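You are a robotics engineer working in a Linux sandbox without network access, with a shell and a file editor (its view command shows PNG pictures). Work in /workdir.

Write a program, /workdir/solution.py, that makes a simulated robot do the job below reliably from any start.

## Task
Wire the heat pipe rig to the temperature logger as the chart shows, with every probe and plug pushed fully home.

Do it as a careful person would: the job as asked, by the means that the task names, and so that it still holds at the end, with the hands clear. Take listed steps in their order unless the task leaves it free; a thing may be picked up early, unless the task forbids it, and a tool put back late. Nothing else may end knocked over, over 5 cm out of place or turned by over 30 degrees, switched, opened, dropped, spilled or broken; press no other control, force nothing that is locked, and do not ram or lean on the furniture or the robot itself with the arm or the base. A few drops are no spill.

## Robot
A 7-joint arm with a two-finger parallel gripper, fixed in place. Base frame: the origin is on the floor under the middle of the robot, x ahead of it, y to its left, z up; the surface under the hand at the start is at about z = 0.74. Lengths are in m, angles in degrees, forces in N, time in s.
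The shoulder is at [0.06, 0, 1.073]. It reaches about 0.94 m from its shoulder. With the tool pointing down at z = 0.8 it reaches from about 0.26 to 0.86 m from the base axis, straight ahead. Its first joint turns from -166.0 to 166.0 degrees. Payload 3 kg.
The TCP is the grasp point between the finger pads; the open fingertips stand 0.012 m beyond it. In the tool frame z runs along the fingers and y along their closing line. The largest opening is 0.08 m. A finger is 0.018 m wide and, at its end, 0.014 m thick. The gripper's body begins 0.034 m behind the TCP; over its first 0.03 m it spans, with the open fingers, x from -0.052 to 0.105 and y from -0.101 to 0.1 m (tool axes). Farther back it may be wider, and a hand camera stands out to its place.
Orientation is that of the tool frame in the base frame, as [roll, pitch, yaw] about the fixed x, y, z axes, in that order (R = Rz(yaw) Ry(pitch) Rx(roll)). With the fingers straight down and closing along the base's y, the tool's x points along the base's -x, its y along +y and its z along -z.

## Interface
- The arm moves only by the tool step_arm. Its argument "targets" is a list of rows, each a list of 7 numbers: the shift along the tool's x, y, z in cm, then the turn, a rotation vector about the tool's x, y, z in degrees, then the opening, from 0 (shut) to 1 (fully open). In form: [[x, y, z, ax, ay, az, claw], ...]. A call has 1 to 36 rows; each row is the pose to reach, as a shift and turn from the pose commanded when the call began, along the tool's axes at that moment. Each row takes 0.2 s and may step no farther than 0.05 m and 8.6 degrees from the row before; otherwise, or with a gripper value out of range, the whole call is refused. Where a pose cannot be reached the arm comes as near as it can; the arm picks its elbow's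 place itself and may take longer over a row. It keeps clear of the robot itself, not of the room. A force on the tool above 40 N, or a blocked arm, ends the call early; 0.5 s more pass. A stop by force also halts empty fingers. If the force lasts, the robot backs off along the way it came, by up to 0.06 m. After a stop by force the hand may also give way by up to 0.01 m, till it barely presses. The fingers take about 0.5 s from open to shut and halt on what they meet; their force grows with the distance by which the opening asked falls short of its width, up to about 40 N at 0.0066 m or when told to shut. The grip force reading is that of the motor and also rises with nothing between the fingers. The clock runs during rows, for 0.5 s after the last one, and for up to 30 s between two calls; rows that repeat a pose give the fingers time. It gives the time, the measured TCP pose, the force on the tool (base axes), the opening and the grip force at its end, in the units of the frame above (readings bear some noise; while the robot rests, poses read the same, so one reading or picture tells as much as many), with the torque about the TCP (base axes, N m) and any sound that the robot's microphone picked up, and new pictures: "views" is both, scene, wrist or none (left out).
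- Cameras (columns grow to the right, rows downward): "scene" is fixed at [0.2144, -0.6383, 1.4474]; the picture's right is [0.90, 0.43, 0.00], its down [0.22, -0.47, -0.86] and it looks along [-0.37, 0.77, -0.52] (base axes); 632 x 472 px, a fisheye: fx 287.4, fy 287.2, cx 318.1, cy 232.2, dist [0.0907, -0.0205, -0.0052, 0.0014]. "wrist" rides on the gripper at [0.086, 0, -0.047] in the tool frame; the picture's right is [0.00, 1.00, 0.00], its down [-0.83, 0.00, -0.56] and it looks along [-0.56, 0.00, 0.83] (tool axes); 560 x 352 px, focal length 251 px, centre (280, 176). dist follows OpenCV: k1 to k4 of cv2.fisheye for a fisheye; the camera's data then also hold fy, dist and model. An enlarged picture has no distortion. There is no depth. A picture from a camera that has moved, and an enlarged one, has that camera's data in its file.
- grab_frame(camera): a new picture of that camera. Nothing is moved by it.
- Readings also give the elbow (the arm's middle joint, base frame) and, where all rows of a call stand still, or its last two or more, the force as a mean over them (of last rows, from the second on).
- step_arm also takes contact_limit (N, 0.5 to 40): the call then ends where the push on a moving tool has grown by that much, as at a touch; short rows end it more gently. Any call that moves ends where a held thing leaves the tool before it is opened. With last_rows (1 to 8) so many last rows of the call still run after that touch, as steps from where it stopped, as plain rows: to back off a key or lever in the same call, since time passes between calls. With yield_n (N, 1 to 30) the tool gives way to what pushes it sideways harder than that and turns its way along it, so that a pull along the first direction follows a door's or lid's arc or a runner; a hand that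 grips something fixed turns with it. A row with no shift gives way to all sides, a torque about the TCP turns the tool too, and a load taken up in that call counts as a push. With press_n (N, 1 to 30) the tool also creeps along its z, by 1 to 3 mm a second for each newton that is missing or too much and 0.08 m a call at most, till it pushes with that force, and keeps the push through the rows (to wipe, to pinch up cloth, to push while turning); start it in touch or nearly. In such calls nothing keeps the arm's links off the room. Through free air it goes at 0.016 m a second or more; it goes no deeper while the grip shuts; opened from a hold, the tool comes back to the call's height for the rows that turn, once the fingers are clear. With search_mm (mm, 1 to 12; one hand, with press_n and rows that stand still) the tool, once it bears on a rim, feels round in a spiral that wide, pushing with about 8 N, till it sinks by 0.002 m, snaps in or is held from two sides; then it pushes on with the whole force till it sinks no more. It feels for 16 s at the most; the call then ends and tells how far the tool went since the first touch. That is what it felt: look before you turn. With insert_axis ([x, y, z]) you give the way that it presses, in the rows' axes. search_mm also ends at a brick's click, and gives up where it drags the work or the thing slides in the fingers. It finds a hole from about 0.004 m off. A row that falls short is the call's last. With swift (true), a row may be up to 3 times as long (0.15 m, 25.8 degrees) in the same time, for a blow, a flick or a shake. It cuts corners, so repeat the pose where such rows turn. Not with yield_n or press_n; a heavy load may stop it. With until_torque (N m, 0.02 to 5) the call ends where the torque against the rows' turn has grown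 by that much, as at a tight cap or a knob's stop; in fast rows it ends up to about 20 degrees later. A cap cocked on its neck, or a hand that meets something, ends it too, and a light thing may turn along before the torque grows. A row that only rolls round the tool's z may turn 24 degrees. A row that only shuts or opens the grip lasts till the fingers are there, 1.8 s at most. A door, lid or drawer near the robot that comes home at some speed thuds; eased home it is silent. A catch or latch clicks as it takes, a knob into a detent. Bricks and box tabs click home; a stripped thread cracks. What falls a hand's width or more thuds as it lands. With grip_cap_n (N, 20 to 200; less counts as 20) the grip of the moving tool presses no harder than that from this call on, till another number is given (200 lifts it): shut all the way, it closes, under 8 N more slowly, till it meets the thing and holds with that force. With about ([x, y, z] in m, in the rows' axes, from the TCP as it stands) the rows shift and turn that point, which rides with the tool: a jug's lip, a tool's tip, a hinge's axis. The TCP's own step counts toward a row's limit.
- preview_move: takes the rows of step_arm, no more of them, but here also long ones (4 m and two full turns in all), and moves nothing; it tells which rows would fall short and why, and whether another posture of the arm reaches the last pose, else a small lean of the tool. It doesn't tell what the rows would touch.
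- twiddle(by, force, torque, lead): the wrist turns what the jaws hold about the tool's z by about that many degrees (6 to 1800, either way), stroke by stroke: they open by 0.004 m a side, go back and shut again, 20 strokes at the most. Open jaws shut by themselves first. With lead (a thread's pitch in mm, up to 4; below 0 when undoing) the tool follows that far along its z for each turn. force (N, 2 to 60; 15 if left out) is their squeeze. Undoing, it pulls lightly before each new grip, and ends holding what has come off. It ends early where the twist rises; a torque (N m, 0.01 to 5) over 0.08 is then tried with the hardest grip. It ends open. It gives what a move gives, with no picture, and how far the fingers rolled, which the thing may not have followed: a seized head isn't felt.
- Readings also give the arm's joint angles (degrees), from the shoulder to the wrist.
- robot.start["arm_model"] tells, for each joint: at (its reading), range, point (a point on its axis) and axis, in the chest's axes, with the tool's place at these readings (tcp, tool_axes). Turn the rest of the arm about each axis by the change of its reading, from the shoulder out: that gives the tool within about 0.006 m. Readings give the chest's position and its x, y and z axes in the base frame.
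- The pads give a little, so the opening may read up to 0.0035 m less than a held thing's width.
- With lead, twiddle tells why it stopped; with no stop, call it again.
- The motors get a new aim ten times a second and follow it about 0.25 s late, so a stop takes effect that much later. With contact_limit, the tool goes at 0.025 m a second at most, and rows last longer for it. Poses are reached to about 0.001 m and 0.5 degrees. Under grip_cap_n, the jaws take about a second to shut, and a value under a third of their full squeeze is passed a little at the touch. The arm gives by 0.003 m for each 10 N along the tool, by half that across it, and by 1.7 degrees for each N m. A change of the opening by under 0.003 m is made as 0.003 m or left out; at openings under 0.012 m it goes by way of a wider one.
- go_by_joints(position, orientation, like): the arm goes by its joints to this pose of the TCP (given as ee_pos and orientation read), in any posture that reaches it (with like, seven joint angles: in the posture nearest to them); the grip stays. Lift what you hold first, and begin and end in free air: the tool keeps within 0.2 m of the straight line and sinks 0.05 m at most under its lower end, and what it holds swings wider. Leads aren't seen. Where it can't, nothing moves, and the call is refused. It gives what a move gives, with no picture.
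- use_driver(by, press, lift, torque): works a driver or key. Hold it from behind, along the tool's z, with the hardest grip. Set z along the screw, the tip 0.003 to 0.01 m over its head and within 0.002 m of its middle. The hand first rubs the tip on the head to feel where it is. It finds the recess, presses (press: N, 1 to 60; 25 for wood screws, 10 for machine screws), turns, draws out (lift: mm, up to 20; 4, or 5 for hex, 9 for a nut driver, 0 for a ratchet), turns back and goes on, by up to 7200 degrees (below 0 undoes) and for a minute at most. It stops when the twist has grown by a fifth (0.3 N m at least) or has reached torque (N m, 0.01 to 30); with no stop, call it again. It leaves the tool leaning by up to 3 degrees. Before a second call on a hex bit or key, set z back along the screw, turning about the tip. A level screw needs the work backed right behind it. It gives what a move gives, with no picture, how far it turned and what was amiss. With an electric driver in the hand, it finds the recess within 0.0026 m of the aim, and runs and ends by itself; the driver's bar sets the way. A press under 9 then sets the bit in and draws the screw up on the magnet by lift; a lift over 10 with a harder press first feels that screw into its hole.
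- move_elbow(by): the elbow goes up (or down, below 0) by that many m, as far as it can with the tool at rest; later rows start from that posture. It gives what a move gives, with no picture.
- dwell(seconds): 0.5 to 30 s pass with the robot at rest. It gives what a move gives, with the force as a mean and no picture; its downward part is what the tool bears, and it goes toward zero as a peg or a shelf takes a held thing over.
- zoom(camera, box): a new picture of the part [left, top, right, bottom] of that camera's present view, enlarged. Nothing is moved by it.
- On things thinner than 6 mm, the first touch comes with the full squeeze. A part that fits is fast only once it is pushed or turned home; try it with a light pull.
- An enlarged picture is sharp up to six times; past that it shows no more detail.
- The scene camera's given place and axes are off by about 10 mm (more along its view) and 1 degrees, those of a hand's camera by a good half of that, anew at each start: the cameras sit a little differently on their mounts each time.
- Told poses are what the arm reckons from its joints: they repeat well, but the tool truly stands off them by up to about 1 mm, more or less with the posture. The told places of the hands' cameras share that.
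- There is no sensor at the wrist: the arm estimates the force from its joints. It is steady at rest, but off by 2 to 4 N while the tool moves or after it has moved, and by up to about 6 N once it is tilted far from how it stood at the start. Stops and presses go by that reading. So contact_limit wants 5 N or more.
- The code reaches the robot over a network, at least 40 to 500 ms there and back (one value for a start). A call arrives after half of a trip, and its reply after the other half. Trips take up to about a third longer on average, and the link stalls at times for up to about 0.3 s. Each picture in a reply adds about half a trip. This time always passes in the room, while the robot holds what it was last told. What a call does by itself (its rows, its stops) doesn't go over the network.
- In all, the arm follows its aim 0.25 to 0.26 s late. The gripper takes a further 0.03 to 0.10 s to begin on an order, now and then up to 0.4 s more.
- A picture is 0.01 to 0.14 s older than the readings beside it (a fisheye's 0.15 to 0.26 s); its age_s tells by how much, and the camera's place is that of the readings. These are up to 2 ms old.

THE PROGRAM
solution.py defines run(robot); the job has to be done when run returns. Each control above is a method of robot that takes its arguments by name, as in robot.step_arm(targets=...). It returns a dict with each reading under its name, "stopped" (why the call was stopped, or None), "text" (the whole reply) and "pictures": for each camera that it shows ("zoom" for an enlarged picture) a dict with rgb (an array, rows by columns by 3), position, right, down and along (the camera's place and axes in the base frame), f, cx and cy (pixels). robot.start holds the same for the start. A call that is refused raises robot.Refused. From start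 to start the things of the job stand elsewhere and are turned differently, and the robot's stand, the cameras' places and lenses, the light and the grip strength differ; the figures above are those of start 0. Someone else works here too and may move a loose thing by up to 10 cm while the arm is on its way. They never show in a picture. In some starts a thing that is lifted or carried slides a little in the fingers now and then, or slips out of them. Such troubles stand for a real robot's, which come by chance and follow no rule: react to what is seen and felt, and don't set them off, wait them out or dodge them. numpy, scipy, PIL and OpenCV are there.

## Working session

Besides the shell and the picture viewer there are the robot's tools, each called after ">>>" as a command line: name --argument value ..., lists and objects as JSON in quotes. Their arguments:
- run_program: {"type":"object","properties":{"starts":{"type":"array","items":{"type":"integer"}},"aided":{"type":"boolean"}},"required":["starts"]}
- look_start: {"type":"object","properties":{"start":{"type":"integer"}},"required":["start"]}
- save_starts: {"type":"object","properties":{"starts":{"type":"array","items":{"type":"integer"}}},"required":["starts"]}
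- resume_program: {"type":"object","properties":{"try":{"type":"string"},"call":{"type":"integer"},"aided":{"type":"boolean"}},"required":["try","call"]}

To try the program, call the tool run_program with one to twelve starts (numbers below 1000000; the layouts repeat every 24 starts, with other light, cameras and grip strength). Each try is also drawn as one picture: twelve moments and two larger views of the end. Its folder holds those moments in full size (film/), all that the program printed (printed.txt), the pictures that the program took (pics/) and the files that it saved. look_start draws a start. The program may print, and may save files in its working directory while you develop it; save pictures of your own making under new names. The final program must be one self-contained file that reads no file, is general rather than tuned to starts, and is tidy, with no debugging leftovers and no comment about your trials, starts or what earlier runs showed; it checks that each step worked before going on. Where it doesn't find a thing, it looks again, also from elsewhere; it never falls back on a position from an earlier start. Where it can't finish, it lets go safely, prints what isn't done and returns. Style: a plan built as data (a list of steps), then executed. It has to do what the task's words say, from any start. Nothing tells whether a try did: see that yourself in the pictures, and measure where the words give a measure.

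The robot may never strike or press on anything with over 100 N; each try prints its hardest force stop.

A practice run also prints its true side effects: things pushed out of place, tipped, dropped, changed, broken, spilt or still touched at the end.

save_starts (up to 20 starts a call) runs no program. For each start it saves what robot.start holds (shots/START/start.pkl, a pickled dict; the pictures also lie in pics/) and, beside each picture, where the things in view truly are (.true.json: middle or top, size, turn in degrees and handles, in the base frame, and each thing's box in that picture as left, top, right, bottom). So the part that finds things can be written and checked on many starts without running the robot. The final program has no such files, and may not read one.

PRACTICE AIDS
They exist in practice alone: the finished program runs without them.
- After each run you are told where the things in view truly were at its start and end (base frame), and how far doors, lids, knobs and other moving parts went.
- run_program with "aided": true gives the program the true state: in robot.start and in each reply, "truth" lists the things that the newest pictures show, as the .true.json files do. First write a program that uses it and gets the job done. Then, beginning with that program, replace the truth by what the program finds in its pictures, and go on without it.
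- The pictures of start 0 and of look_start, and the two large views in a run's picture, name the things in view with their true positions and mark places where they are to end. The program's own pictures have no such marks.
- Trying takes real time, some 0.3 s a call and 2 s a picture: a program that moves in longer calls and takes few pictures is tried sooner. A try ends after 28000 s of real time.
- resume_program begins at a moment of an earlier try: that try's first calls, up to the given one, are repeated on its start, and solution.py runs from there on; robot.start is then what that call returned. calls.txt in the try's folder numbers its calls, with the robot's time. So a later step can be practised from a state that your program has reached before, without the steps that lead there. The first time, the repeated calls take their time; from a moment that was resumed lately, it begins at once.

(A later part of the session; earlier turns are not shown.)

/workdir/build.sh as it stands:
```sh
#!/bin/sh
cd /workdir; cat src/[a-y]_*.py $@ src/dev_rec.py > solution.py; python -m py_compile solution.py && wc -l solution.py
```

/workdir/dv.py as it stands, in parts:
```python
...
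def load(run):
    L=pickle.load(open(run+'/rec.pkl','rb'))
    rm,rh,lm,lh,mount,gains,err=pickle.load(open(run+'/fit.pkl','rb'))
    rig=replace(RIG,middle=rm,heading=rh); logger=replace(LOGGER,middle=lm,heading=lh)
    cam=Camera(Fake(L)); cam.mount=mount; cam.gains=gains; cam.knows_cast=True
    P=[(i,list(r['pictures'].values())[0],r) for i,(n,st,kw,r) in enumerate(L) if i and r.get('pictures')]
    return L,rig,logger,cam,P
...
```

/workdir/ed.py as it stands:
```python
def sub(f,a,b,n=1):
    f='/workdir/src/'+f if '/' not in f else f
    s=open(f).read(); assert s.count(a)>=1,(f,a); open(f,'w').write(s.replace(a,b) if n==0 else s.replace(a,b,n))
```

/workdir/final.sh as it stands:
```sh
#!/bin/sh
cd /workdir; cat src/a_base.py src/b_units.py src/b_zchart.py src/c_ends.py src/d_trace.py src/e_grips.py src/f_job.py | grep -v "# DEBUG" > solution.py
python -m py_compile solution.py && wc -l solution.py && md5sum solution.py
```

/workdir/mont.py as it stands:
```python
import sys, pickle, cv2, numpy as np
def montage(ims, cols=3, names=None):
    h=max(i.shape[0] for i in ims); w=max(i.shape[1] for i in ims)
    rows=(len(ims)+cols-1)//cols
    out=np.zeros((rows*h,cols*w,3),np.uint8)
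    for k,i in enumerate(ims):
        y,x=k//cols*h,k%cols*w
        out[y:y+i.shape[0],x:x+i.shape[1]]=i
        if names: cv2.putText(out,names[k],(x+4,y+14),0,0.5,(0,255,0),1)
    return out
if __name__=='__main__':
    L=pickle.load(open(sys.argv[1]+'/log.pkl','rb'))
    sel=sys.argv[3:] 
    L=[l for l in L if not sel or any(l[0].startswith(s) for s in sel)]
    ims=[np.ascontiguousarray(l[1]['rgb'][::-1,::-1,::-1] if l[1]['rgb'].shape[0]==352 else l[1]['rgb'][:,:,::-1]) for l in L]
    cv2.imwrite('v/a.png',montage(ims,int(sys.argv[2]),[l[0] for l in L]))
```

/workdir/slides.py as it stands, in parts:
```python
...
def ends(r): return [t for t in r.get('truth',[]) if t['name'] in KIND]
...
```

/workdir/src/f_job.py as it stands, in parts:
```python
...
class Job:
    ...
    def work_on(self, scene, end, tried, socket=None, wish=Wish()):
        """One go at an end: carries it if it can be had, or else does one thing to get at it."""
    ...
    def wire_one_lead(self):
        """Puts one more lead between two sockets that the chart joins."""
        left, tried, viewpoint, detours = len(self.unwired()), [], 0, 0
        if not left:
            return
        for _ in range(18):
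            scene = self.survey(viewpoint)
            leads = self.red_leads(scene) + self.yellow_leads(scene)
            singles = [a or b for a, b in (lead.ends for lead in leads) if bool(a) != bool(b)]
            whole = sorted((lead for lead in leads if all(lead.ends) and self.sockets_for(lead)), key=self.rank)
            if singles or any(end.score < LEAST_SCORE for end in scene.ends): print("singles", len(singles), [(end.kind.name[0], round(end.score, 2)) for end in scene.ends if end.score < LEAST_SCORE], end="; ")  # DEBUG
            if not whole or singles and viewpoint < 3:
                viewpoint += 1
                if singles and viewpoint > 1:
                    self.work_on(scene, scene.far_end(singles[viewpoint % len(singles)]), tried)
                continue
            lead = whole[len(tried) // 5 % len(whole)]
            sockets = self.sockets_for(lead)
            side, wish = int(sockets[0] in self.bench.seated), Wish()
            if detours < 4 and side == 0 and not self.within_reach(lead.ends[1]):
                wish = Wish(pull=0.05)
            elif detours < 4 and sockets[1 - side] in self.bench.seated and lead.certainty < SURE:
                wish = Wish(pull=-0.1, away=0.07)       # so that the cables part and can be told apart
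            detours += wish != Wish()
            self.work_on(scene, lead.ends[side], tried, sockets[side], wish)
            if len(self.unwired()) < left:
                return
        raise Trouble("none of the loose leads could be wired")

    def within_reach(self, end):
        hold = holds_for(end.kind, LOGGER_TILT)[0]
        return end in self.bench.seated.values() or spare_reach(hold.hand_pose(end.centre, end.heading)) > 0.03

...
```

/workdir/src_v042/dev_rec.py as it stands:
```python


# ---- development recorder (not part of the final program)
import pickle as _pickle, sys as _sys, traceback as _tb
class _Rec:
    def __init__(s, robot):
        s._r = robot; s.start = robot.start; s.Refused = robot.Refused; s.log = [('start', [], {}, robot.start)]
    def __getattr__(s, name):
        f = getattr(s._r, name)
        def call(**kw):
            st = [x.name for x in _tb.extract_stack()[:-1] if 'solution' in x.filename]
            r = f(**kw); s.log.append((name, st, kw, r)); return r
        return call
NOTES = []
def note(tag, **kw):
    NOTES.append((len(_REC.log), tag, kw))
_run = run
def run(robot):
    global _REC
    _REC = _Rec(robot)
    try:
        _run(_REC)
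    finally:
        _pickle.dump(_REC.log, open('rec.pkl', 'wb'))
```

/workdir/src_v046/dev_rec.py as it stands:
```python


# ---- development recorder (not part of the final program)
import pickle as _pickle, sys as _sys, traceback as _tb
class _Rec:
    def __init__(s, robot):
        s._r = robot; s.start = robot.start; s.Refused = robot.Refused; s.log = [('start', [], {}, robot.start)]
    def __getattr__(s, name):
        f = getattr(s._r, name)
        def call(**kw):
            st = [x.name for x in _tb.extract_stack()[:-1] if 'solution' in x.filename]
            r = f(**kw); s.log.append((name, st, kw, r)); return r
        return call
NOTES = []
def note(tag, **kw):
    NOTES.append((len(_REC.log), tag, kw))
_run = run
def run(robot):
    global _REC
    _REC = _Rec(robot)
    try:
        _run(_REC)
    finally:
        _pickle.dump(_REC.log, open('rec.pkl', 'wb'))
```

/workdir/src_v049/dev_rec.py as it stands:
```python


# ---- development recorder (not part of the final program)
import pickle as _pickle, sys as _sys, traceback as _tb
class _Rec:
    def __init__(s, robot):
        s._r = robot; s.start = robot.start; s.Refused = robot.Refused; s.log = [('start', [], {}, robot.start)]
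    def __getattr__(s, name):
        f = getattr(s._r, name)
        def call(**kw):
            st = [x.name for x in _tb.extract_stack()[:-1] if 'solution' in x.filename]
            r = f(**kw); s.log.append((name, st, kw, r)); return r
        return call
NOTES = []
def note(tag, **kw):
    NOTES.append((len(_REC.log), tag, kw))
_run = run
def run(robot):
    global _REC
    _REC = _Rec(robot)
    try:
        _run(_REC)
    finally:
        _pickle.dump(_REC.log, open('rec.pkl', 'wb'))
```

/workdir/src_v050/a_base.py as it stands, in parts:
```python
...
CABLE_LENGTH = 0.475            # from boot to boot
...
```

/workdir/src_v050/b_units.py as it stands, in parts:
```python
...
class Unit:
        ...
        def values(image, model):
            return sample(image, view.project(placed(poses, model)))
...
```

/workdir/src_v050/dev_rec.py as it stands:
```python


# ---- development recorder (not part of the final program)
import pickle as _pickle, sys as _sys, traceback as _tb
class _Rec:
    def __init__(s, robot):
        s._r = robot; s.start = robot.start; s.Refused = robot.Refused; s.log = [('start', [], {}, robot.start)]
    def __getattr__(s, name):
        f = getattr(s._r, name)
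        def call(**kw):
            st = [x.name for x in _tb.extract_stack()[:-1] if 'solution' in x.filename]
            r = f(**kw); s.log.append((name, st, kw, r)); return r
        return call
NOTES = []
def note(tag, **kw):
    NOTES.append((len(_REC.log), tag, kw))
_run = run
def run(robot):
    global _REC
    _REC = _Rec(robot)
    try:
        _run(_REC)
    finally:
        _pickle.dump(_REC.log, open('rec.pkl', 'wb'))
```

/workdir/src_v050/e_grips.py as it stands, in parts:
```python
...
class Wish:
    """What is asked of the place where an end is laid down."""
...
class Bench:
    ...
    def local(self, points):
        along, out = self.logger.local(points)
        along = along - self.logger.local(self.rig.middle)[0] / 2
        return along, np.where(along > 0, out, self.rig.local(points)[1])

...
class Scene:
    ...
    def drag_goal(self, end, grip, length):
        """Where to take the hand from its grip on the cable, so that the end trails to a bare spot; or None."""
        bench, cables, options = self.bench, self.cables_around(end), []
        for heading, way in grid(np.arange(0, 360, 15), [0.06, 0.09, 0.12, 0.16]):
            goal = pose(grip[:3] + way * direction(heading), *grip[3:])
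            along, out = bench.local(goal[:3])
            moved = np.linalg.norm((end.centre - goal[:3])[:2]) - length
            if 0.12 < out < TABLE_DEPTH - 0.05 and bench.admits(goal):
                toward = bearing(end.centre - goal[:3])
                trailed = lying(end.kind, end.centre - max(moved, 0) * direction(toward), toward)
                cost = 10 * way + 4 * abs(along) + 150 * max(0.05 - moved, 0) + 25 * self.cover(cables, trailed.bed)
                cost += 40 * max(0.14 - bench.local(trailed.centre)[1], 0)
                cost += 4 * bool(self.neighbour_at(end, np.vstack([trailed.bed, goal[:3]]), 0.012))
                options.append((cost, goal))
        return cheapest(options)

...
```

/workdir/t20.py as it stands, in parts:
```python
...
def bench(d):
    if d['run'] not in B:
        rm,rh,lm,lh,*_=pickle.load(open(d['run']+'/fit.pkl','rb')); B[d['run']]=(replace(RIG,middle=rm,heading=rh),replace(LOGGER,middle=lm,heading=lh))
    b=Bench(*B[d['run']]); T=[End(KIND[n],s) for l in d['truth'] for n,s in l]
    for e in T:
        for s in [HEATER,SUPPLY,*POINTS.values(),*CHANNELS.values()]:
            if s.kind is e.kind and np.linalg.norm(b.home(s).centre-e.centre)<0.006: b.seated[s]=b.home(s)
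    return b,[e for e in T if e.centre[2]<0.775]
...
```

View /workdir/v/a.png

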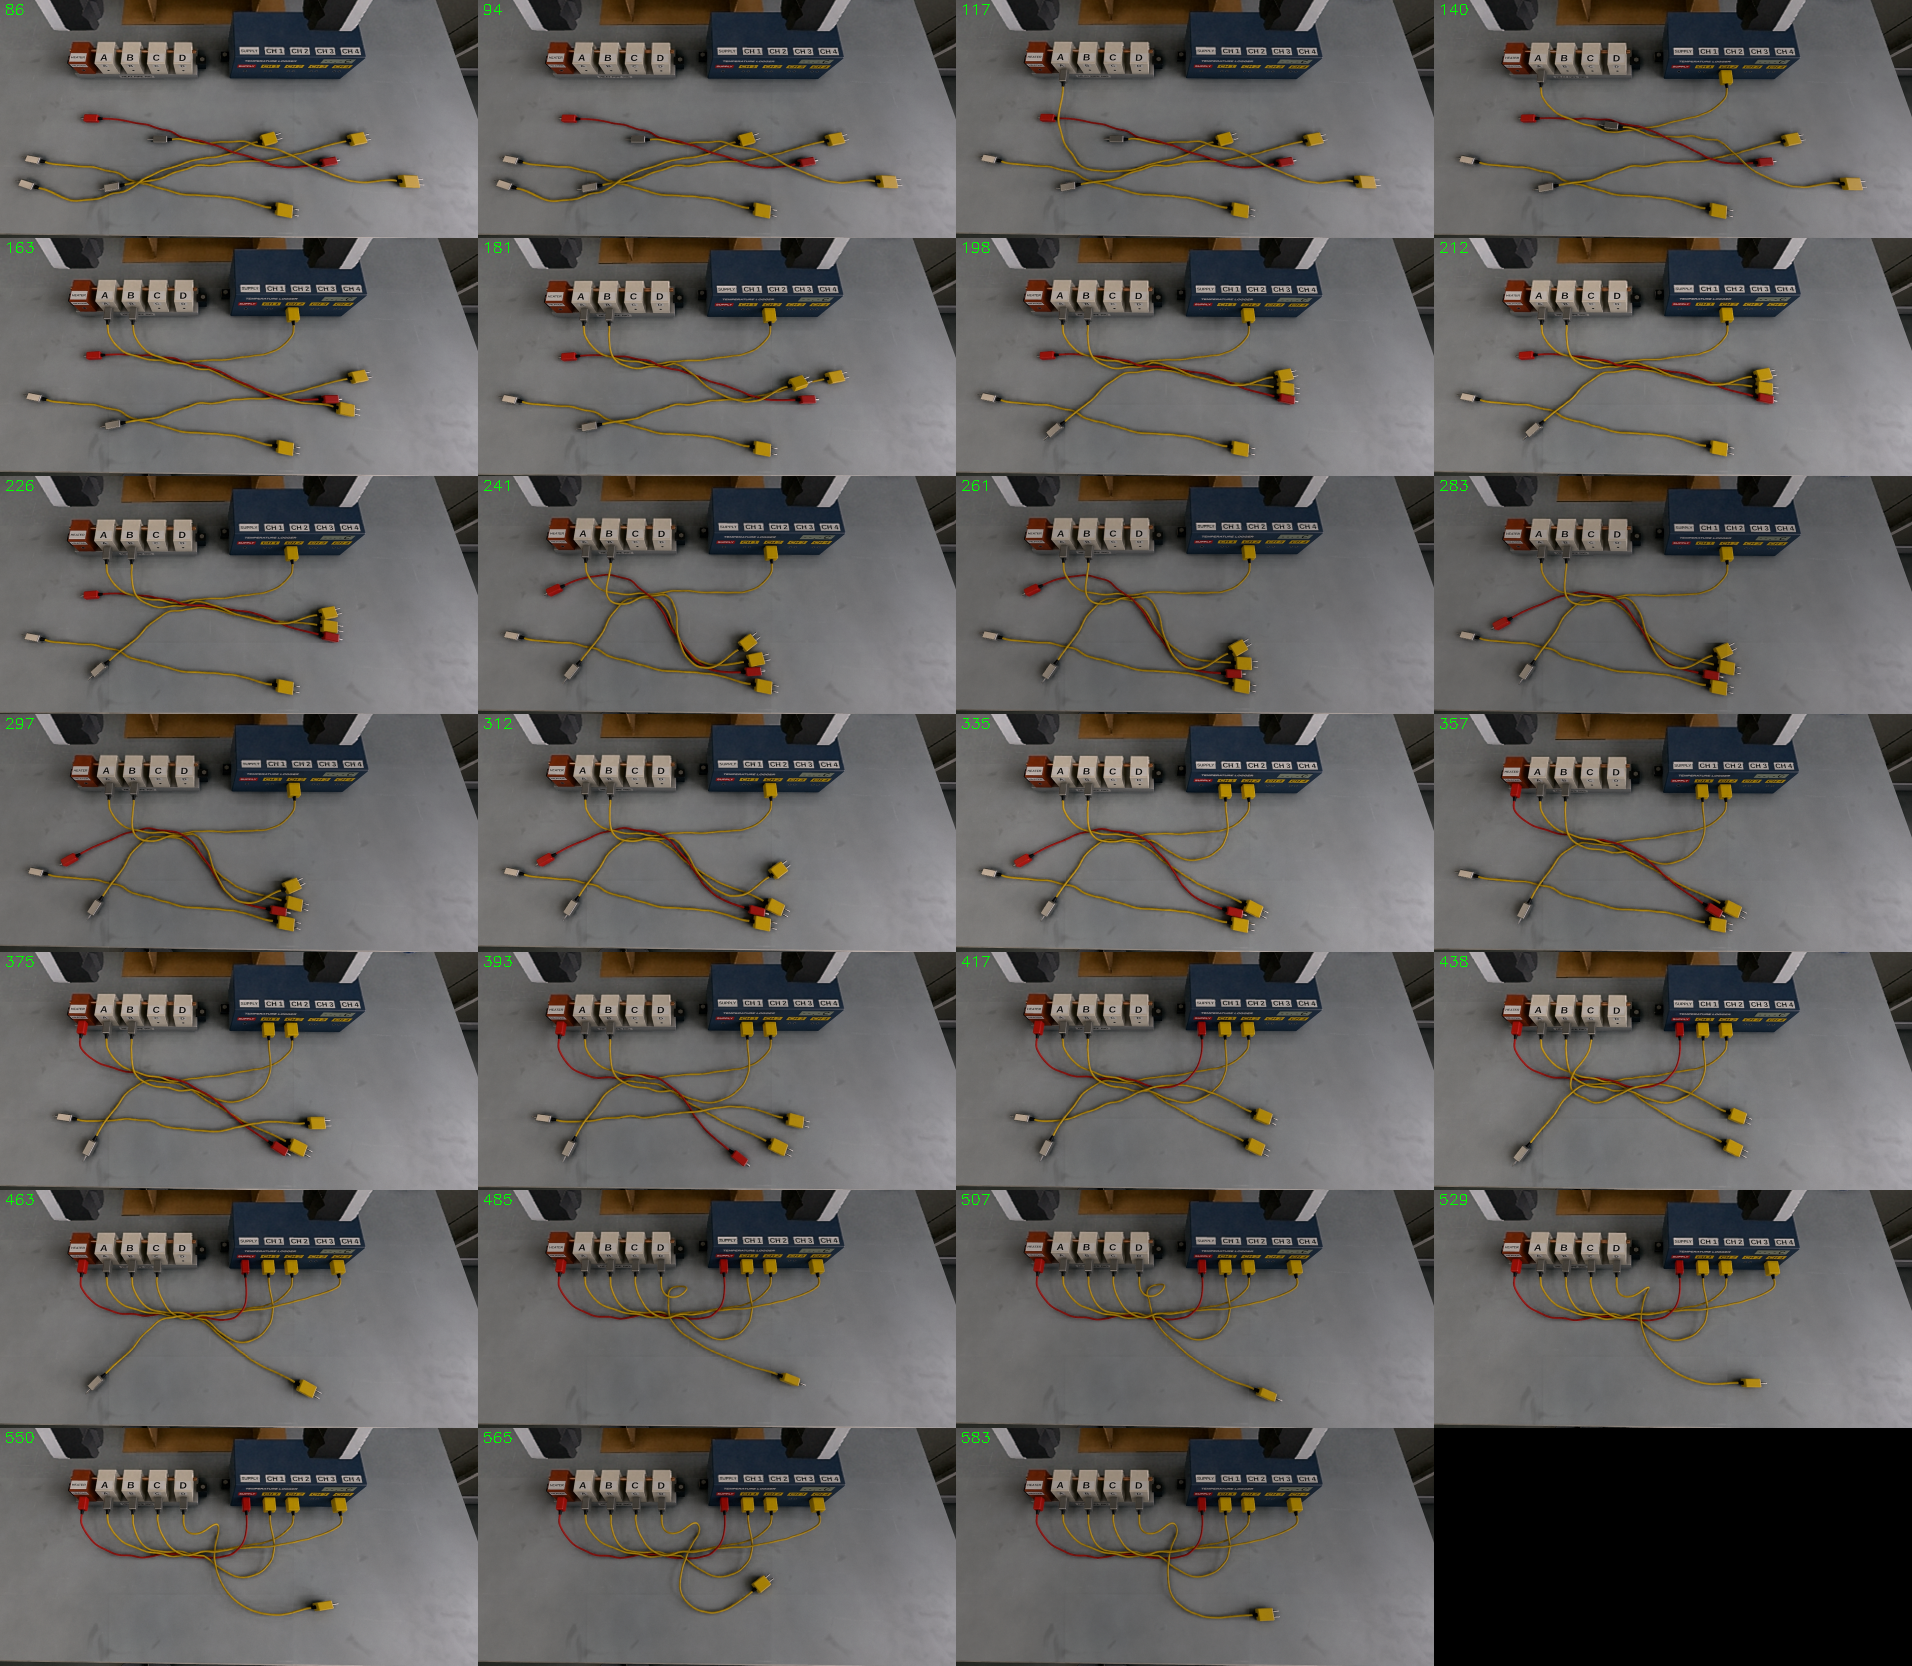

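```bash
cd /workdir && python - <<'E'
from ed import sub
sub('f_job.py','''                    self.work_on(scene, scene.far_end(singles[viewpoint % len(singles)]), tried)
''','''                    self.seek_partner(scene, singles[viewpoint // 2 % len(singles)], tried, viewpoint % 2 == 0)
''')
sub('f_job.py','''            detours += wish != Wish()
            self.work_on(scene, lead.ends[side], tried, sockets[side], wish)
''','''            self.work_on(scene, lead.ends[side], tried, sockets[side], wish)
            detours += wish != Wish() and not tried
''')
sub('f_job.py','''    def within_reach(self, end):
''','''    def seek_partner(self, scene, single, tried, rather_pull):
        """Brings an unseen end out: by a pull on its lead's other end, or by the cable where that is lost to sight."""
        far_end = scene.far_end(single)
        lost_early = np.linalg.norm(far_end.centre - single.centre) < CABLE_LENGTH / 2
        if single in scene.ends and (rather_pull or lost_early):
            self.work_on(scene, single, tried, wish=Wish(pull=0.05))
        else:
            self.work_on(scene, far_end, tried)

    def within_reach(self, end):
''')
sub('e_grips.py','''                cost += 40 * max(0.14 - bench.local(trailed.centre)[1], 0)
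''','''                cost += 40 * max(abs(bench.local(trailed.centre)[1] - 0.2) - 0.06, 0)
''')
E
./build.sh && python -c "import solution" && cat mkexp.py && grep -n "grab_frame" runs/053_start119/calls.txt | sed -n '24,28p'; python lg.py runs/053_start119 380 386 | cut -c1-120
```

```text
1826 solution.py
"""mkexp.py RUN 'seated labels' 'code' -> exp.py, builds"""
import sys,pickle,os,textwrap
rm,rh,lm,lh,mount,gains,_=pickle.load(open('runs/'+sys.argv[1]+'/fit.pkl','rb'))
open('exp.py','w').write(f'''

def run(robot):
    robot.start['pictures'] = robot.grab_frame(camera='wrist')['pictures']
    job = Job(robot); arm = job.arm; job.camera.knows_cast = True
    bench = job.bench = Bench(replace(RIG, middle=np.array({rm.tolist()}), heading={float(rh)}), replace(LOGGER, middle=np.array({lm.tolist()}), heading={float(lh)}))
    job.camera.mount = np.array({mount.tolist()}); job.camera.gains = np.array({gains.tolist()}, np.float32)
    job.chart = {{HEATER: SUPPLY}} | {{POINTS[a]: CHANNELS[b] for a, b in zip("ABCD", "2143")}}
    for s in [HEATER, SUPPLY, *POINTS.values(), *CHANNELS.values()]:
        if s.label.replace(" ", "") in {sys.argv[2].split()!r}: bench.seated[s] = bench.home(s)
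'''+textwrap.indent(sys.argv[3],'    ')+'\n')
os.system('./build.sh exp.py')
426:426 690.7 s grab_frame
442:442 716.7 s grab_frame
461:461 745.5 s grab_frame
492:492 802.9 s grab_frame
504:504 817.7 s grab_frame
380 step_arm e_lead>work_on>carry>lay_down>step t621.2 [0.6427, -0.0373, 0.7771] [-179.8, 23.2, -135.1] F[0.0, -0.1, 2.0
381 step_arm on>carry>lay_down>let_go>grip>step t623.0 [0.6427, -0.0373, 0.7771] [-179.8, 23.2, -135.2] F[-0.3, -0.3, 1.
382 step_arm work_on>carry>lay_down>let_go>step t624.4 [0.6422, -0.0375, 0.8366] [-179.8, 23.2, -135.2] F[0.3, -1.3, 1.0
383 step_arm wire_one_lead>survey>step t627.9 [0.5587, 0.1932, 1.2048] [-180.0, -16.0, -135.2] F[0.8, 0.6, 0.8] w0.0796 
384 grab_fram wire_one_lead>survey>panorama
```

```bash
cd /workdir && python mkexp.py 053_start119 'HEATER SUPPLY A CH2 B CH1 C' 'for _ in range(2):
    job.wire_one_lead()
job.check_wiring()
job.withdraw()
print(job.unwired())' && python - <<'E'
import pickle,cv2,numpy as np
from mont import montage
L=pickle.load(open('runs/053_start119/rec.pkl','rb'))
ims=[np.ascontiguousarray(list(x[3]['pictures'].values())[0]['rgb'][::-1,::-1,::-1]) for x in L if 'doubtful_ends' in x[1] and x[0]=='zoom'][-5:]
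cv2.imwrite('v/a.png',montage(ims,3))
E
```

```text
1841 solution.py
```

View /workdir/v/a.png

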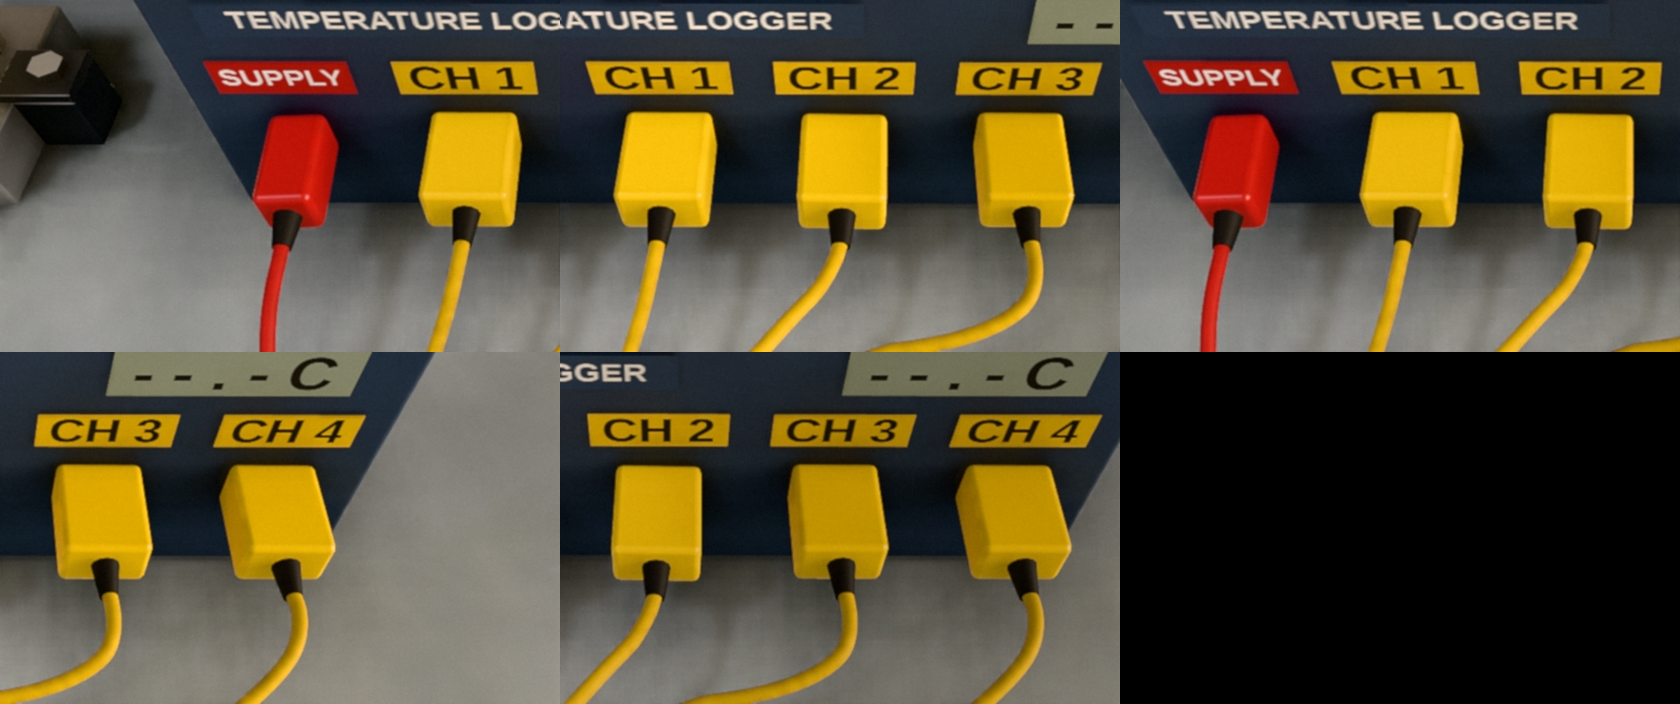

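>>> resume_program --try "053_start119" --call 382

```text
start 119: the program ran to its end; ended at 900 s after 183 calls; force stops 0; side effects: none; picture: runs/054_start119/film.png
truly, at the start (base frame, m): heater lead middle [0.672, 0.229, 0.743]; red plug middle [0.48, 0.403, 0.748], turned 49.0 degrees; red plug middle [0.862, 0.051, 0.75], turned -132.0 degrees; thermocouple lead middle [0.532, 0.288, 0.743]; steel probe middle [0.349, 0.476, 0.748], turned 44.0 degrees; yellow plug middle [0.715, 0.101, 0.748], turned -136.0 degrees; thermocouple lead middle [0.737, 0.187, 0.743]; steel probe middle [0.527, 0.338, 0.748], turned 65.0 degrees; yellow plug middle [0.933, 0.017, 0.748], turned -128.0 degrees; thermocouple lead middle [0.489, 0.211, 0.744]; steel probe middle [0.3, 0.393, 0.748], turned 46.0 degrees; yellow plug middle [0.663, 0.016, 0.748], turned -148.0 degrees; thermocouple lead middle [0.535, 0.154, 0.743]; steel probe middle [0.329, 0.315, 0.748], turned 51.0 degrees; yellow plug middle [0.743, -0.002, 0.748], turned -134.0 degrees
truly, at the end (base frame, m): heater lead middle [0.572, 0.3, 0.756]; red plug middle [0.491, 0.498, 0.781], turned -44.0 degrees; red plug middle [0.742, 0.247, 0.782], turned -44.0 degrees; thermocouple lead middle [0.616, 0.26, 0.757]; steel probe middle [0.532, 0.461, 0.782], turned -44.0 degrees; yellow plug middle [0.814, 0.178, 0.782], turned -46.0 degrees; thermocouple lead middle [0.677, 0.216, 0.759]; steel probe middle [0.648, 0.344, 0.782], turned -45.0 degrees; yellow plug middle [0.85, 0.143, 0.782], turned 135.0 degrees; thermocouple lead middle [0.598, 0.238, 0.756]; steel probe middle [0.57, 0.422, 0.782], turned -45.0 degrees; yellow plug middle [0.779, 0.214, 0.782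], turned -45.0 degrees; thermocouple lead middle [0.682, 0.184, 0.762]; steel probe middle [0.609, 0.383, 0.782], turned -45.0 degrees; yellow plug middle [0.885, 0.108, 0.782], turned -45.0 degrees
margins [12. 12.]; singles 1 []; margins [14. 14.]; singles 1 []; moved s ; margins [9. 9.]; singles 1 []; moved s ; margins [4. 4.]; [t-90 p0.0]Trying again: the arm was held up (stopped in row 5: the held thing left the tool; the commanded pose is now the measured one).
margins [8. 8.]; neighbour [t-90 p0.0]moved y 0.04; margins [10. 10.]; moved y 0.07; CH 4; D; -> 5.5 26  -> 5.5 25  -> 4.4 23  -> 1.9 17  -> -0.1 18  -> -2.2 19  -> -4.6 20 S CH 3; 
[]
```

```bash
cd /workdir && ./build.sh && python -c "import solution" && cp -r src src_v055
```

```text
1826 solution.py
```

>>> run_program --starts '[121,122,123,124,125,126]'

```text
start 121: the program ran to its end; ended at 597 s after 362 calls; force stops 0; side effects: none; picture: runs/055_start121/film.png
truly, at the start (base frame, m): heater lead middle [0.57, 0.28, 0.743]; red plug middle [0.396, 0.473, 0.748], turned 42.0 degrees; red plug middle [0.743, 0.087, 0.748], turned -138.0 degrees; thermocouple lead middle [0.661, 0.107, 0.743]; steel probe middle [0.467, 0.284, 0.748], turned 48.0 degrees; yellow plug middle [0.854, -0.069, 0.748], turned -132.0 degrees; thermocouple lead middle [0.571, 0.148, 0.743]; steel probe middle [0.402, 0.349, 0.748], turned 40.0 degrees; yellow plug middle [0.739, -0.052, 0.748], turned -140.0 degrees; thermocouple lead middle [0.564, 0.076, 0.743]; steel probe middle [0.397, 0.278, 0.748], turned 40.0 degrees; yellow plug middle [0.739, -0.119, 0.748], turned -137.0 degrees; thermocouple lead middle [0.474, 0.136, 0.743]; steel probe middle [0.311, 0.341,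 0.748], turned 39.0 degrees; yellow plug middle [0.637, -0.069, 0.748], turned -141.0 degrees
truly, at the end (base frame, m): heater lead middle [0.545, 0.233, 0.756]; red plug middle [0.491, 0.428, 0.782], turned -45.0 degrees; red plug middle [0.742, 0.176, 0.781], turned -45.0 degrees; thermocouple lead middle [0.617, 0.193, 0.757]; steel probe middle [0.532, 0.39, 0.782], turned -45.0 degrees; yellow plug middle [0.814, 0.108, 0.782], turned -45.0 degrees; thermocouple lead middle [0.683, 0.122, 0.756]; steel probe middle [0.61, 0.312, 0.782], turned -45.0 degrees; yellow plug middle [0.885, 0.037, 0.782], turned -45.0 degrees; thermocouple lead middle [0.617, 0.154, 0.759]; steel probe middle [0.571, 0.351, 0.782], turned -45.0 degrees; yellow plug middle [0.779, 0.143, 0.782], turned -45.0 degrees; thermocouple lead middle [0.664, 0.086, 0.758]; steel probe middle [0.648, 0.273, 0.782], turned -45.0 degrees; yellow plug middle [0.85, 0.072, 0.782], turned -45.0 degrees
The chart reads: HEATER to SUPPLY, A to CH 2, B to CH 1, C to CH 4, D to CH 3
[t-90 p0.0]moved r ; [t90 p0.0]moved r ; A; -> 1.8 18 S CH 2; -> -1.5 18 S B; CH 1; -> -1.2 18 S [t90 p0.0]moved s ; C; CH 4; HEATER; [t-90 p0.0]moved r ; SUPPLY; -> -1.5 20 S D; -> 2.9 20  -> 0.6 20 S Trying again: the arm was held up (stopped in row 5: the held thing left the tool; the commanded pose is now the measured one).
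CH 3; -> -1.8 20 S 
All five leads are wired.

start 122: the program ran to its end; ended at 668 s after 321 calls; force stops 1, the hardest at 44 N; side effects: none; picture: runs/055_start122/film.png
truly, at the start (base frame, m): heater lead middle [0.683, 0.244, 0.743]; red plug middle [0.509, 0.438, 0.748], turned 42.0 degrees; red plug middle [0.856, 0.051, 0.748], turned -138.0 degrees; thermocouple lead middle [0.66, 0.171, 0.743]; steel probe middle [0.459, 0.339, 0.748], turned 54.0 degrees; yellow plug middle [0.85, -0.009, 0.748], turned -134.0 degrees; thermocouple lead middle [0.601, 0.264, 0.743]; steel probe middle [0.403, 0.435, 0.748], turned 48.0 degrees; yellow plug middle [0.79, 0.083, 0.748], turned -148.0 degrees; thermocouple lead middle [0.612, 0.113, 0.743]; steel probe middle [0.422, 0.293, 0.748], turned 48.0 degrees; yellow plug middle [0.801, -0.069, 0.748], turned -134.0 degrees; thermocouple lead middle [0.501, 0.205, 0.743]; steel probe middle [0.347, 0.417, 0.748], turned 36.0 degrees; yellow plug middle [0.656, -0.006, 0.748], turned -144.0 degrees
truly, at the end (base frame, m): heater lead middle [0.581, 0.27, 0.756]; red plug middle [0.527, 0.463, 0.782], turned -45.0 degrees; red plug middle [0.778, 0.212, 0.782], turned -45.0 degrees; thermocouple lead middle [0.626, 0.203, 0.757]; steel probe middle [0.606, 0.387, 0.782], turned -45.0 degrees; yellow plug middle [0.814, 0.178, 0.782], turned -45.0 degrees; thermocouple lead middle [0.649, 0.227, 0.763]; steel probe middle [0.567, 0.426, 0.782], turned -45.0 degrees; yellow plug middle [0.85, 0.143, 0.782], turned -45.0 degrees; thermocouple lead middle [0.719, 0.146, 0.765]; steel probe middle [0.645, 0.348, 0.782], turned -45.0 degrees; yellow plug middle [0.921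, 0.072, 0.782], turned -45.0 degrees; thermocouple lead middle [0.7, 0.121, 0.759]; steel probe middle [0.684, 0.309, 0.782], turned -45.0 degrees; yellow plug middle [0.885, 0.107, 0.782], turned -45.0 degrees
The chart reads: HEATER to SUPPLY, A to CH 2, B to CH 1, C to CH 4, D to CH 3
[t-90 p0.0]moved r ; [t90 p0.0]moved r ; HEATER; -> 0.7 19 S SUPPLY; A; [t-90 p0.0]moved y ; CH 2; -> -2.4 18 S B; CH 1; -> -0.9 19 S C; CH 4; D; CH 3; -> -2.5 25 S 
All five leads are wired.

start 123: the program ran to its end; ended at 732 s after 413 calls; force stops 1, the hardest at 46 N; side effects: none; picture: runs/055_start123/film.png
truly, at the start (base frame, m): heater lead middle [0.665, 0.197, 0.743]; red plug middle [0.456, 0.351, 0.748], turned 59.0 degrees; red plug middle [0.874, 0.042, 0.748], turned -126.0 degrees; thermocouple lead middle [0.554, 0.243, 0.744]; steel probe middle [0.34, 0.391, 0.748], turned 55.0 degrees; yellow plug middle [0.76, 0.084, 0.748], turned -131.0 degrees; thermocouple lead middle [0.49, 0.212, 0.744]; steel probe middle [0.276, 0.363, 0.748], turned 55.0 degrees; yellow plug middle [0.705, 0.062, 0.748], turned -128.0 degrees; thermocouple lead middle [0.539, 0.234, 0.743]; steel probe middle [0.401, 0.455, 0.748], turned 33.0 degrees; yellow plug middle [0.677, 0.012, 0.748], turned -142.0 degrees; thermocouple lead middle [0.524, 0.084, 0.743]; steel probe middle [0.332, 0.263, 0.748], turned 47.0 degrees; yellow plug middle [0.715, -0.095, 0.748], turned -133.0 degrees
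truly, at the end (base frame, m): heater lead middle [0.581, 0.27, 0.756]; red plug middle [0.526, 0.463, 0.782], turned -45.0 degrees; red plug middle [0.777, 0.212, 0.782], turned -45.0 degrees; thermocouple lead middle [0.653, 0.229, 0.757]; steel probe middle [0.567, 0.426, 0.782], turned -45.0 degrees; yellow plug middle [0.85, 0.143, 0.782], turned -45.0 degrees; thermocouple lead middle [0.72, 0.15, 0.759]; steel probe middle [0.645, 0.348, 0.782], turned -45.0 degrees; yellow plug middle [0.921, 0.072, 0.782], turned -45.0 degrees; thermocouple lead middle [0.632, 0.205, 0.757]; steel probe middle [0.606, 0.387, 0.782], turned -45.0 degrees; yellow plug middle [0.815, 0.178, 0.782], turned -45.0 degrees; thermocouple lead middle [0.7, 0.122, 0.758]; steel probe middle [0.684, 0.309, 0.782], turned -45.0 degrees; yellow plug middle [0.885, 0.108, 0.782], turned -45.0 degrees
The chart reads: HEATER to SUPPLY, A to CH 2, B to CH 1, C to CH 4, D to CH 3
[t-90 p0.0]moved r ; margins [  7.   7.  12. 171.]; Trying again: the fingers hold 16.4 mm instead of 16 mm.
margins [  4.   4. 198.  10.]; [t-90 p0.0]moved r ; margins [  4.   4. 156.  11.]; A; margins [ 21. 157.  13.  13.]; CH 2; -> 0.1 17 S margins [ 11. 158.  11.]; HEATER; margins [197.  12.  12.]; neighbour [t-90 p0.0]moved y 0.04; margins [ 14. 154.  14.]; [t-90 p0.0]moved r ; margins [ 16. 156.  16.]; SUPPLY; B; CH 1; Trying again: the yellow plug did not go home in CH 1.
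[t0 p-15.0]CH 1; C; CH 4; D; CH 3; C:1.1/0.57 
-> -0.6 16  -> -0.7 30  -> -1.1 30  -> -0.2 34  -> -1.6 31  -> 0.1 37  -> -0.8 28  
All five leads are wired.

start 124: the program ran to its end; ended at 573 s after 366 calls; force stops 0; side effects: none; picture: runs/055_start124/film.png
truly, at the start (base frame, m): heater lead middle [0.653, 0.313, 0.743]; red plug middle [0.84, 0.132, 0.748], turned -134.0 degrees; thermocouple lead middle [0.665, 0.181, 0.743]; steel probe middle [0.49, 0.377, 0.748], turned 42.0 degrees; yellow plug middle [0.84, -0.013, 0.748], turned -138.0 degrees; thermocouple lead middle [0.529, 0.269, 0.743]; steel probe middle [0.378, 0.482, 0.748], turned 35.0 degrees; yellow plug middle [0.681, 0.055, 0.748], turned -145.0 degrees; thermocouple lead middle [0.542, 0.152, 0.743]; steel probe middle [0.361, 0.341, 0.748], turned 44.0 degrees; yellow plug middle [0.724, -0.037, 0.748], turned -136.0 degrees; thermocouple lead middle [0.567, 0.062, 0.743]; steel probe middle [0.388, 0.253, 0.748], turned 43.0 degrees; yellow plug middle [0.746, -0.129, 0.748], turned -137.0 degrees
truly, at the end (base frame, m): heater lead middle [0.549, 0.3, 0.757]; red plug middle [0.491, 0.498, 0.781], turned -44.0 degrees; red plug middle [0.742, 0.247, 0.782], turned -45.0 degrees; thermocouple lead middle [0.617, 0.264, 0.756]; steel probe middle [0.532, 0.461, 0.782], turned -44.0 degrees; yellow plug middle [0.815, 0.178, 0.782], turned -45.0 degrees; thermocouple lead middle [0.599, 0.245, 0.755]; steel probe middle [0.571, 0.422, 0.782], turned -45.0 degrees; yellow plug middle [0.779, 0.213, 0.782], turned -45.0 degrees; thermocouple lead middle [0.684, 0.182, 0.764]; steel probe middle [0.61, 0.383, 0.782], turned -45.0 degrees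; yellow plug middle [0.885, 0.107, 0.782], turned -45.0 degrees; thermocouple lead middle [0.664, 0.157, 0.758]; steel probe middle [0.648, 0.344, 0.782], turned -45.0 degrees; yellow plug middle [0.85, 0.143, 0.782], turned -45.0 degrees
The chart reads: HEATER to SUPPLY, A to CH 2, B to CH 1, C to CH 4, D to CH 3
[t90 p0.0]moved r ; [t-90 p0.0]moved r ; [t90 p0.0]moved s ; A; -> 5.8 27  -> 5.8 27  -> 1.7 13  -> 1.1 28  -> -2.1 19 S [t-90 p0.0]moved y ; CH 2; B; -> 1.4 19 S [t-90 p0.0]moved y ; CH 1; -> -1.1 21 S HEATER; SUPPLY; C; CH 4; D; CH 3; -> 2.2 27  -> 2.2 28  -> -1.4 18 S 
All five leads are wired.

start 125: the program ran to its end; ended at 596 s after 339 calls; force stops 0; side effects: none; picture: runs/055_start125/film.png
truly, at the start (base frame, m): heater lead middle [0.671, 0.339, 0.743]; red plug middle [0.491, 0.526, 0.748], turned 44.0 degrees; red plug middle [0.851, 0.152, 0.748], turned -136.0 degrees; thermocouple lead middle [0.571, 0.342, 0.743]; steel probe middle [0.391, 0.532, 0.748], turned 44.0 degrees; yellow plug middle [0.752, 0.152, 0.748], turned -136.0 degrees; thermocouple lead middle [0.51, 0.302, 0.744]; steel probe middle [0.315, 0.464, 0.748], turned 66.0 degrees; yellow plug middle [0.639, 0.081, 0.748], turned -156.0 degrees; thermocouple lead middle [0.557, 0.245, 0.743]; steel probe middle [0.348, 0.403, 0.748], turned 51.0 degrees; yellow plug middle [0.756, 0.075, 0.748], turned -130.0 degrees; thermocouple lead middle [0.492, 0.207, 0.743]; steel probe middle [0.307, 0.394, 0.748], turned 45.0 degrees; yellow plug middle [0.678, 0.023, 0.748], turned -130.0 degrees
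truly, at the end (base frame, m): heater lead middle [0.548, 0.379, 0.756]; red plug middle [0.491, 0.569, 0.782], turned -45.0 degrees; red plug middle [0.742, 0.318, 0.782], turned -45.0 degrees; thermocouple lead middle [0.614, 0.333, 0.761]; steel probe middle [0.532, 0.532, 0.782], turned -45.0 degrees; yellow plug middle [0.815, 0.249, 0.782], turned -45.0 degrees; thermocouple lead middle [0.681, 0.262, 0.764]; steel probe middle [0.61, 0.454, 0.782], turned -45.0 degrees; yellow plug middle [0.885, 0.178, 0.782], turned -45.0 degrees; thermocouple lead middle [0.618, 0.295, 0.758]; steel probe middle [0.571, 0.493, 0.782], turned -45.0 degrees; yellow plug middle [0.779, 0.284, 0.782], turned -45.0 degrees; thermocouple lead middle [0.664, 0.228, 0.759]; steel probe middle [0.648, 0.415, 0.782], turned -45.0 degrees; yellow plug middle [0.85, 0.213, 0.782], turned -45.0 degrees
The chart reads: HEATER to SUPPLY, A to CH 2, B to CH 1, C to CH 4, D to CH 3
[t-90 p0.0]moved r ; [t90 p0.0]moved r ; HEATER; SUPPLY; -> -2.3 22 S A; CH 2; B; CH 1; C; CH 4; -> 3.2 17 S D; CH 3; D:1.1/0.57 
-> -1.6 11  -> -2.0 34  -> -2.6 31  -> -1.6 37  -> -2.8 30  -> -1.0 35  -> -2.1 28  
All five leads are wired.

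start 126: the program ran to its end; ended at 481 s after 308 calls; force stops 0; side effects: none; picture: runs/055_start126/film.png
truly, at the start (base frame, m): heater lead middle [0.716, -0.228, 0.743]; red plug middle [0.691, 0.03, 0.748], turned 5.0 degrees; red plug middle [0.74, -0.487, 0.748], turned -175.0 degrees; thermocouple lead middle [0.644, -0.136, 0.743]; steel probe middle [0.643, 0.126, 0.748], turned 0.0 degrees; yellow plug middle [0.645, -0.398, 0.748], turned -180.0 degrees; thermocouple lead middle [0.583, -0.181, 0.743]; steel probe middle [0.58, 0.081, 0.748], turned 1.0 degrees; yellow plug middle [0.586, -0.443, 0.748], turned -179.0 degrees; thermocouple lead middle [0.544, -0.255, 0.743]; steel probe middle [0.532, 0.006, 0.748], turned 3.0 degrees; yellow plug middle [0.556, -0.517, 0.748], turned -177.0 degrees; thermocouple lead middle [0.496, -0.114, 0.743]; steel probe middle [0.494, 0.148, 0.748], turned 0.0 degrees; yellow plug middle [0.499, -0.376, 0.748], turned -179.0 degrees
truly, at the end (base frame, m): heater lead middle [0.652, -0.071, 0.756]; red plug middle [0.75, 0.105, 0.782], turned -90.0 degrees; red plug middle [0.75, -0.25, 0.782], turned -90.0 degrees; thermocouple lead middle [0.669, -0.15, 0.762]; steel probe middle [0.752, 0.05, 0.782], turned -90.0 degrees; yellow plug middle [0.752, -0.35, 0.782], turned -90.0 degrees; thermocouple lead middle [0.636, -0.153, 0.756]; steel probe middle [0.752, -0.005, 0.782], turned -90.0 degrees; yellow plug middle [0.752, -0.3, 0.782], turned -90.0 degrees; thermocouple lead middle [0.662, -0.256, 0.764]; steel probe middle [0.752, -0.06, 0.782], turned -90.0 degrees; yellow plug middle [0.752, -0.45, 0.782], turned -90.0 degrees; thermocouple lead middle [0.631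, -0.259, 0.758]; steel probe middle [0.752, -0.115, 0.782], turned -90.0 degrees; yellow plug middle [0.752, -0.4, 0.782], turned -90.0 degrees
The chart reads: HEATER to SUPPLY, A to CH 2, B to CH 1, C to CH 4, D to CH 3
[t90 p0.0]moved r ; [t-90 p0.0]moved r ; HEATER; SUPPLY; A; CH 2; B; CH 1; -> 0.8 16 S C; CH 4; D; CH 3; -> 0.3 16 S 
All five leads are wired.
```

```bash
cd /workdir && python - <<'E'
import pickle,glob
skip=('run','send','go','move','call','step','handle','connect')
for run in sorted(glob.glob('runs/05[1-5]_start*')):
    L=pickle.load(open(run+'/rec.pkl','rb'))
    for i,(n,st,kw,r) in enumerate(L):
        s=r.get('stopped') or ''
        if 'passed its limit' in s or 'left the tool' in s or 'blocked' in s:
            print(run[5:],i,'>'.join(x for x in st if x not in skip)[-48:],r['ee_pos'],r['contact_force'],r['grip_width'],s[:70])
E
```

```text
051_start100 137 wire_one_lead>work_on>carry>pick_up [0.6181, 0.0257, 0.8252] [-1.8, -2.5, 0.7] 0.0 stopped in row 5: the held thing left the tool; the commanded pose is 
052_start109 184 wire_one_lead>work_on>carry>pick_up [0.7343, 0.0845, 0.8251] [-1.3, -0.1, 0.1] 0.0 stopped in row 5: the held thing left the tool; the commanded pose is 
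052_start109 387 check_wiring>press_again>push_from_behind>push [0.6638, 0.2904, 0.7883] [-4.2, -3.2, 3.8] 0.0091 stopped in row 2: the force on the tool passed its limit at 42 N (the 
052_start109 390 check_wiring>press_again>push_from_behind>push [0.6638, 0.2902, 0.7867] [-3.1, -2.3, 1.6] 0.0091 stopped in row 2: the force on the tool passed its limit at 40 N (the 
053_start115 53 clear_faces>work_on>carry>pick_up>close_on>grip [0.5148, 0.3637, 0.7631] [-2.1, -0.1, 2.4] 0.0289 stopped in row 1: the force on the tool passed its limit at 50 N (the 
053_start115 207 wire_one_lead>work_on>carry>lay_down [0.7029, 0.0909, 0.8172] [-1.1, 0.0, 1.2] 0.0286 stopped in row 6: the force on the tool passed its limit at 44 N (the 
053_start119 649 wire_one_lead>work_on>drag [0.5521, 0.2942, 0.7652] [0.9, 0.2, 0.0] 0.0 stopped in row 1: the held thing left the tool; the commanded pose is 
053_start120 138 ire_one_lead>work_on>carry>pick_up>close_on>grip [0.5981, 0.196, 0.7608] [-1.7, -2.7, 2.4] 0.0288 stopped in row 1: the force on the tool passed its limit at 40 N (the 
054_start119 59 wire_one_lead>work_on>carry>pick_up [0.6897, 0.021, 0.8265] [0.4, 0.0, 0.3] 0.0 stopped in row 5: the held thing left the tool; the commanded pose is 
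055_start121 324 wire_one_lead>work_on>carry>pick_up [0.6574, -0.065, 0.8242] [1.1, 0.1, -2.3] 0.0 stopped in row 5: the held thing left the tool; the commanded pose is 
055_start122 260 wire_one_lead>work_on>carry>insert>push [0.9159, 0.0683, 0.7897] [-4.0, -1.8, 1.3] 0.0232 stopped in row 6: the force on the tool passed its limit at 44 N (the 
055_start123 323 wire_one_lead>work_on>carry>insert>push [0.9144, 0.0654, 0.7894] [-7.2, -0.9, 5.6] 0.0232 stopped in row 7: the force on the tool passed its limit at 46 N (the 
```

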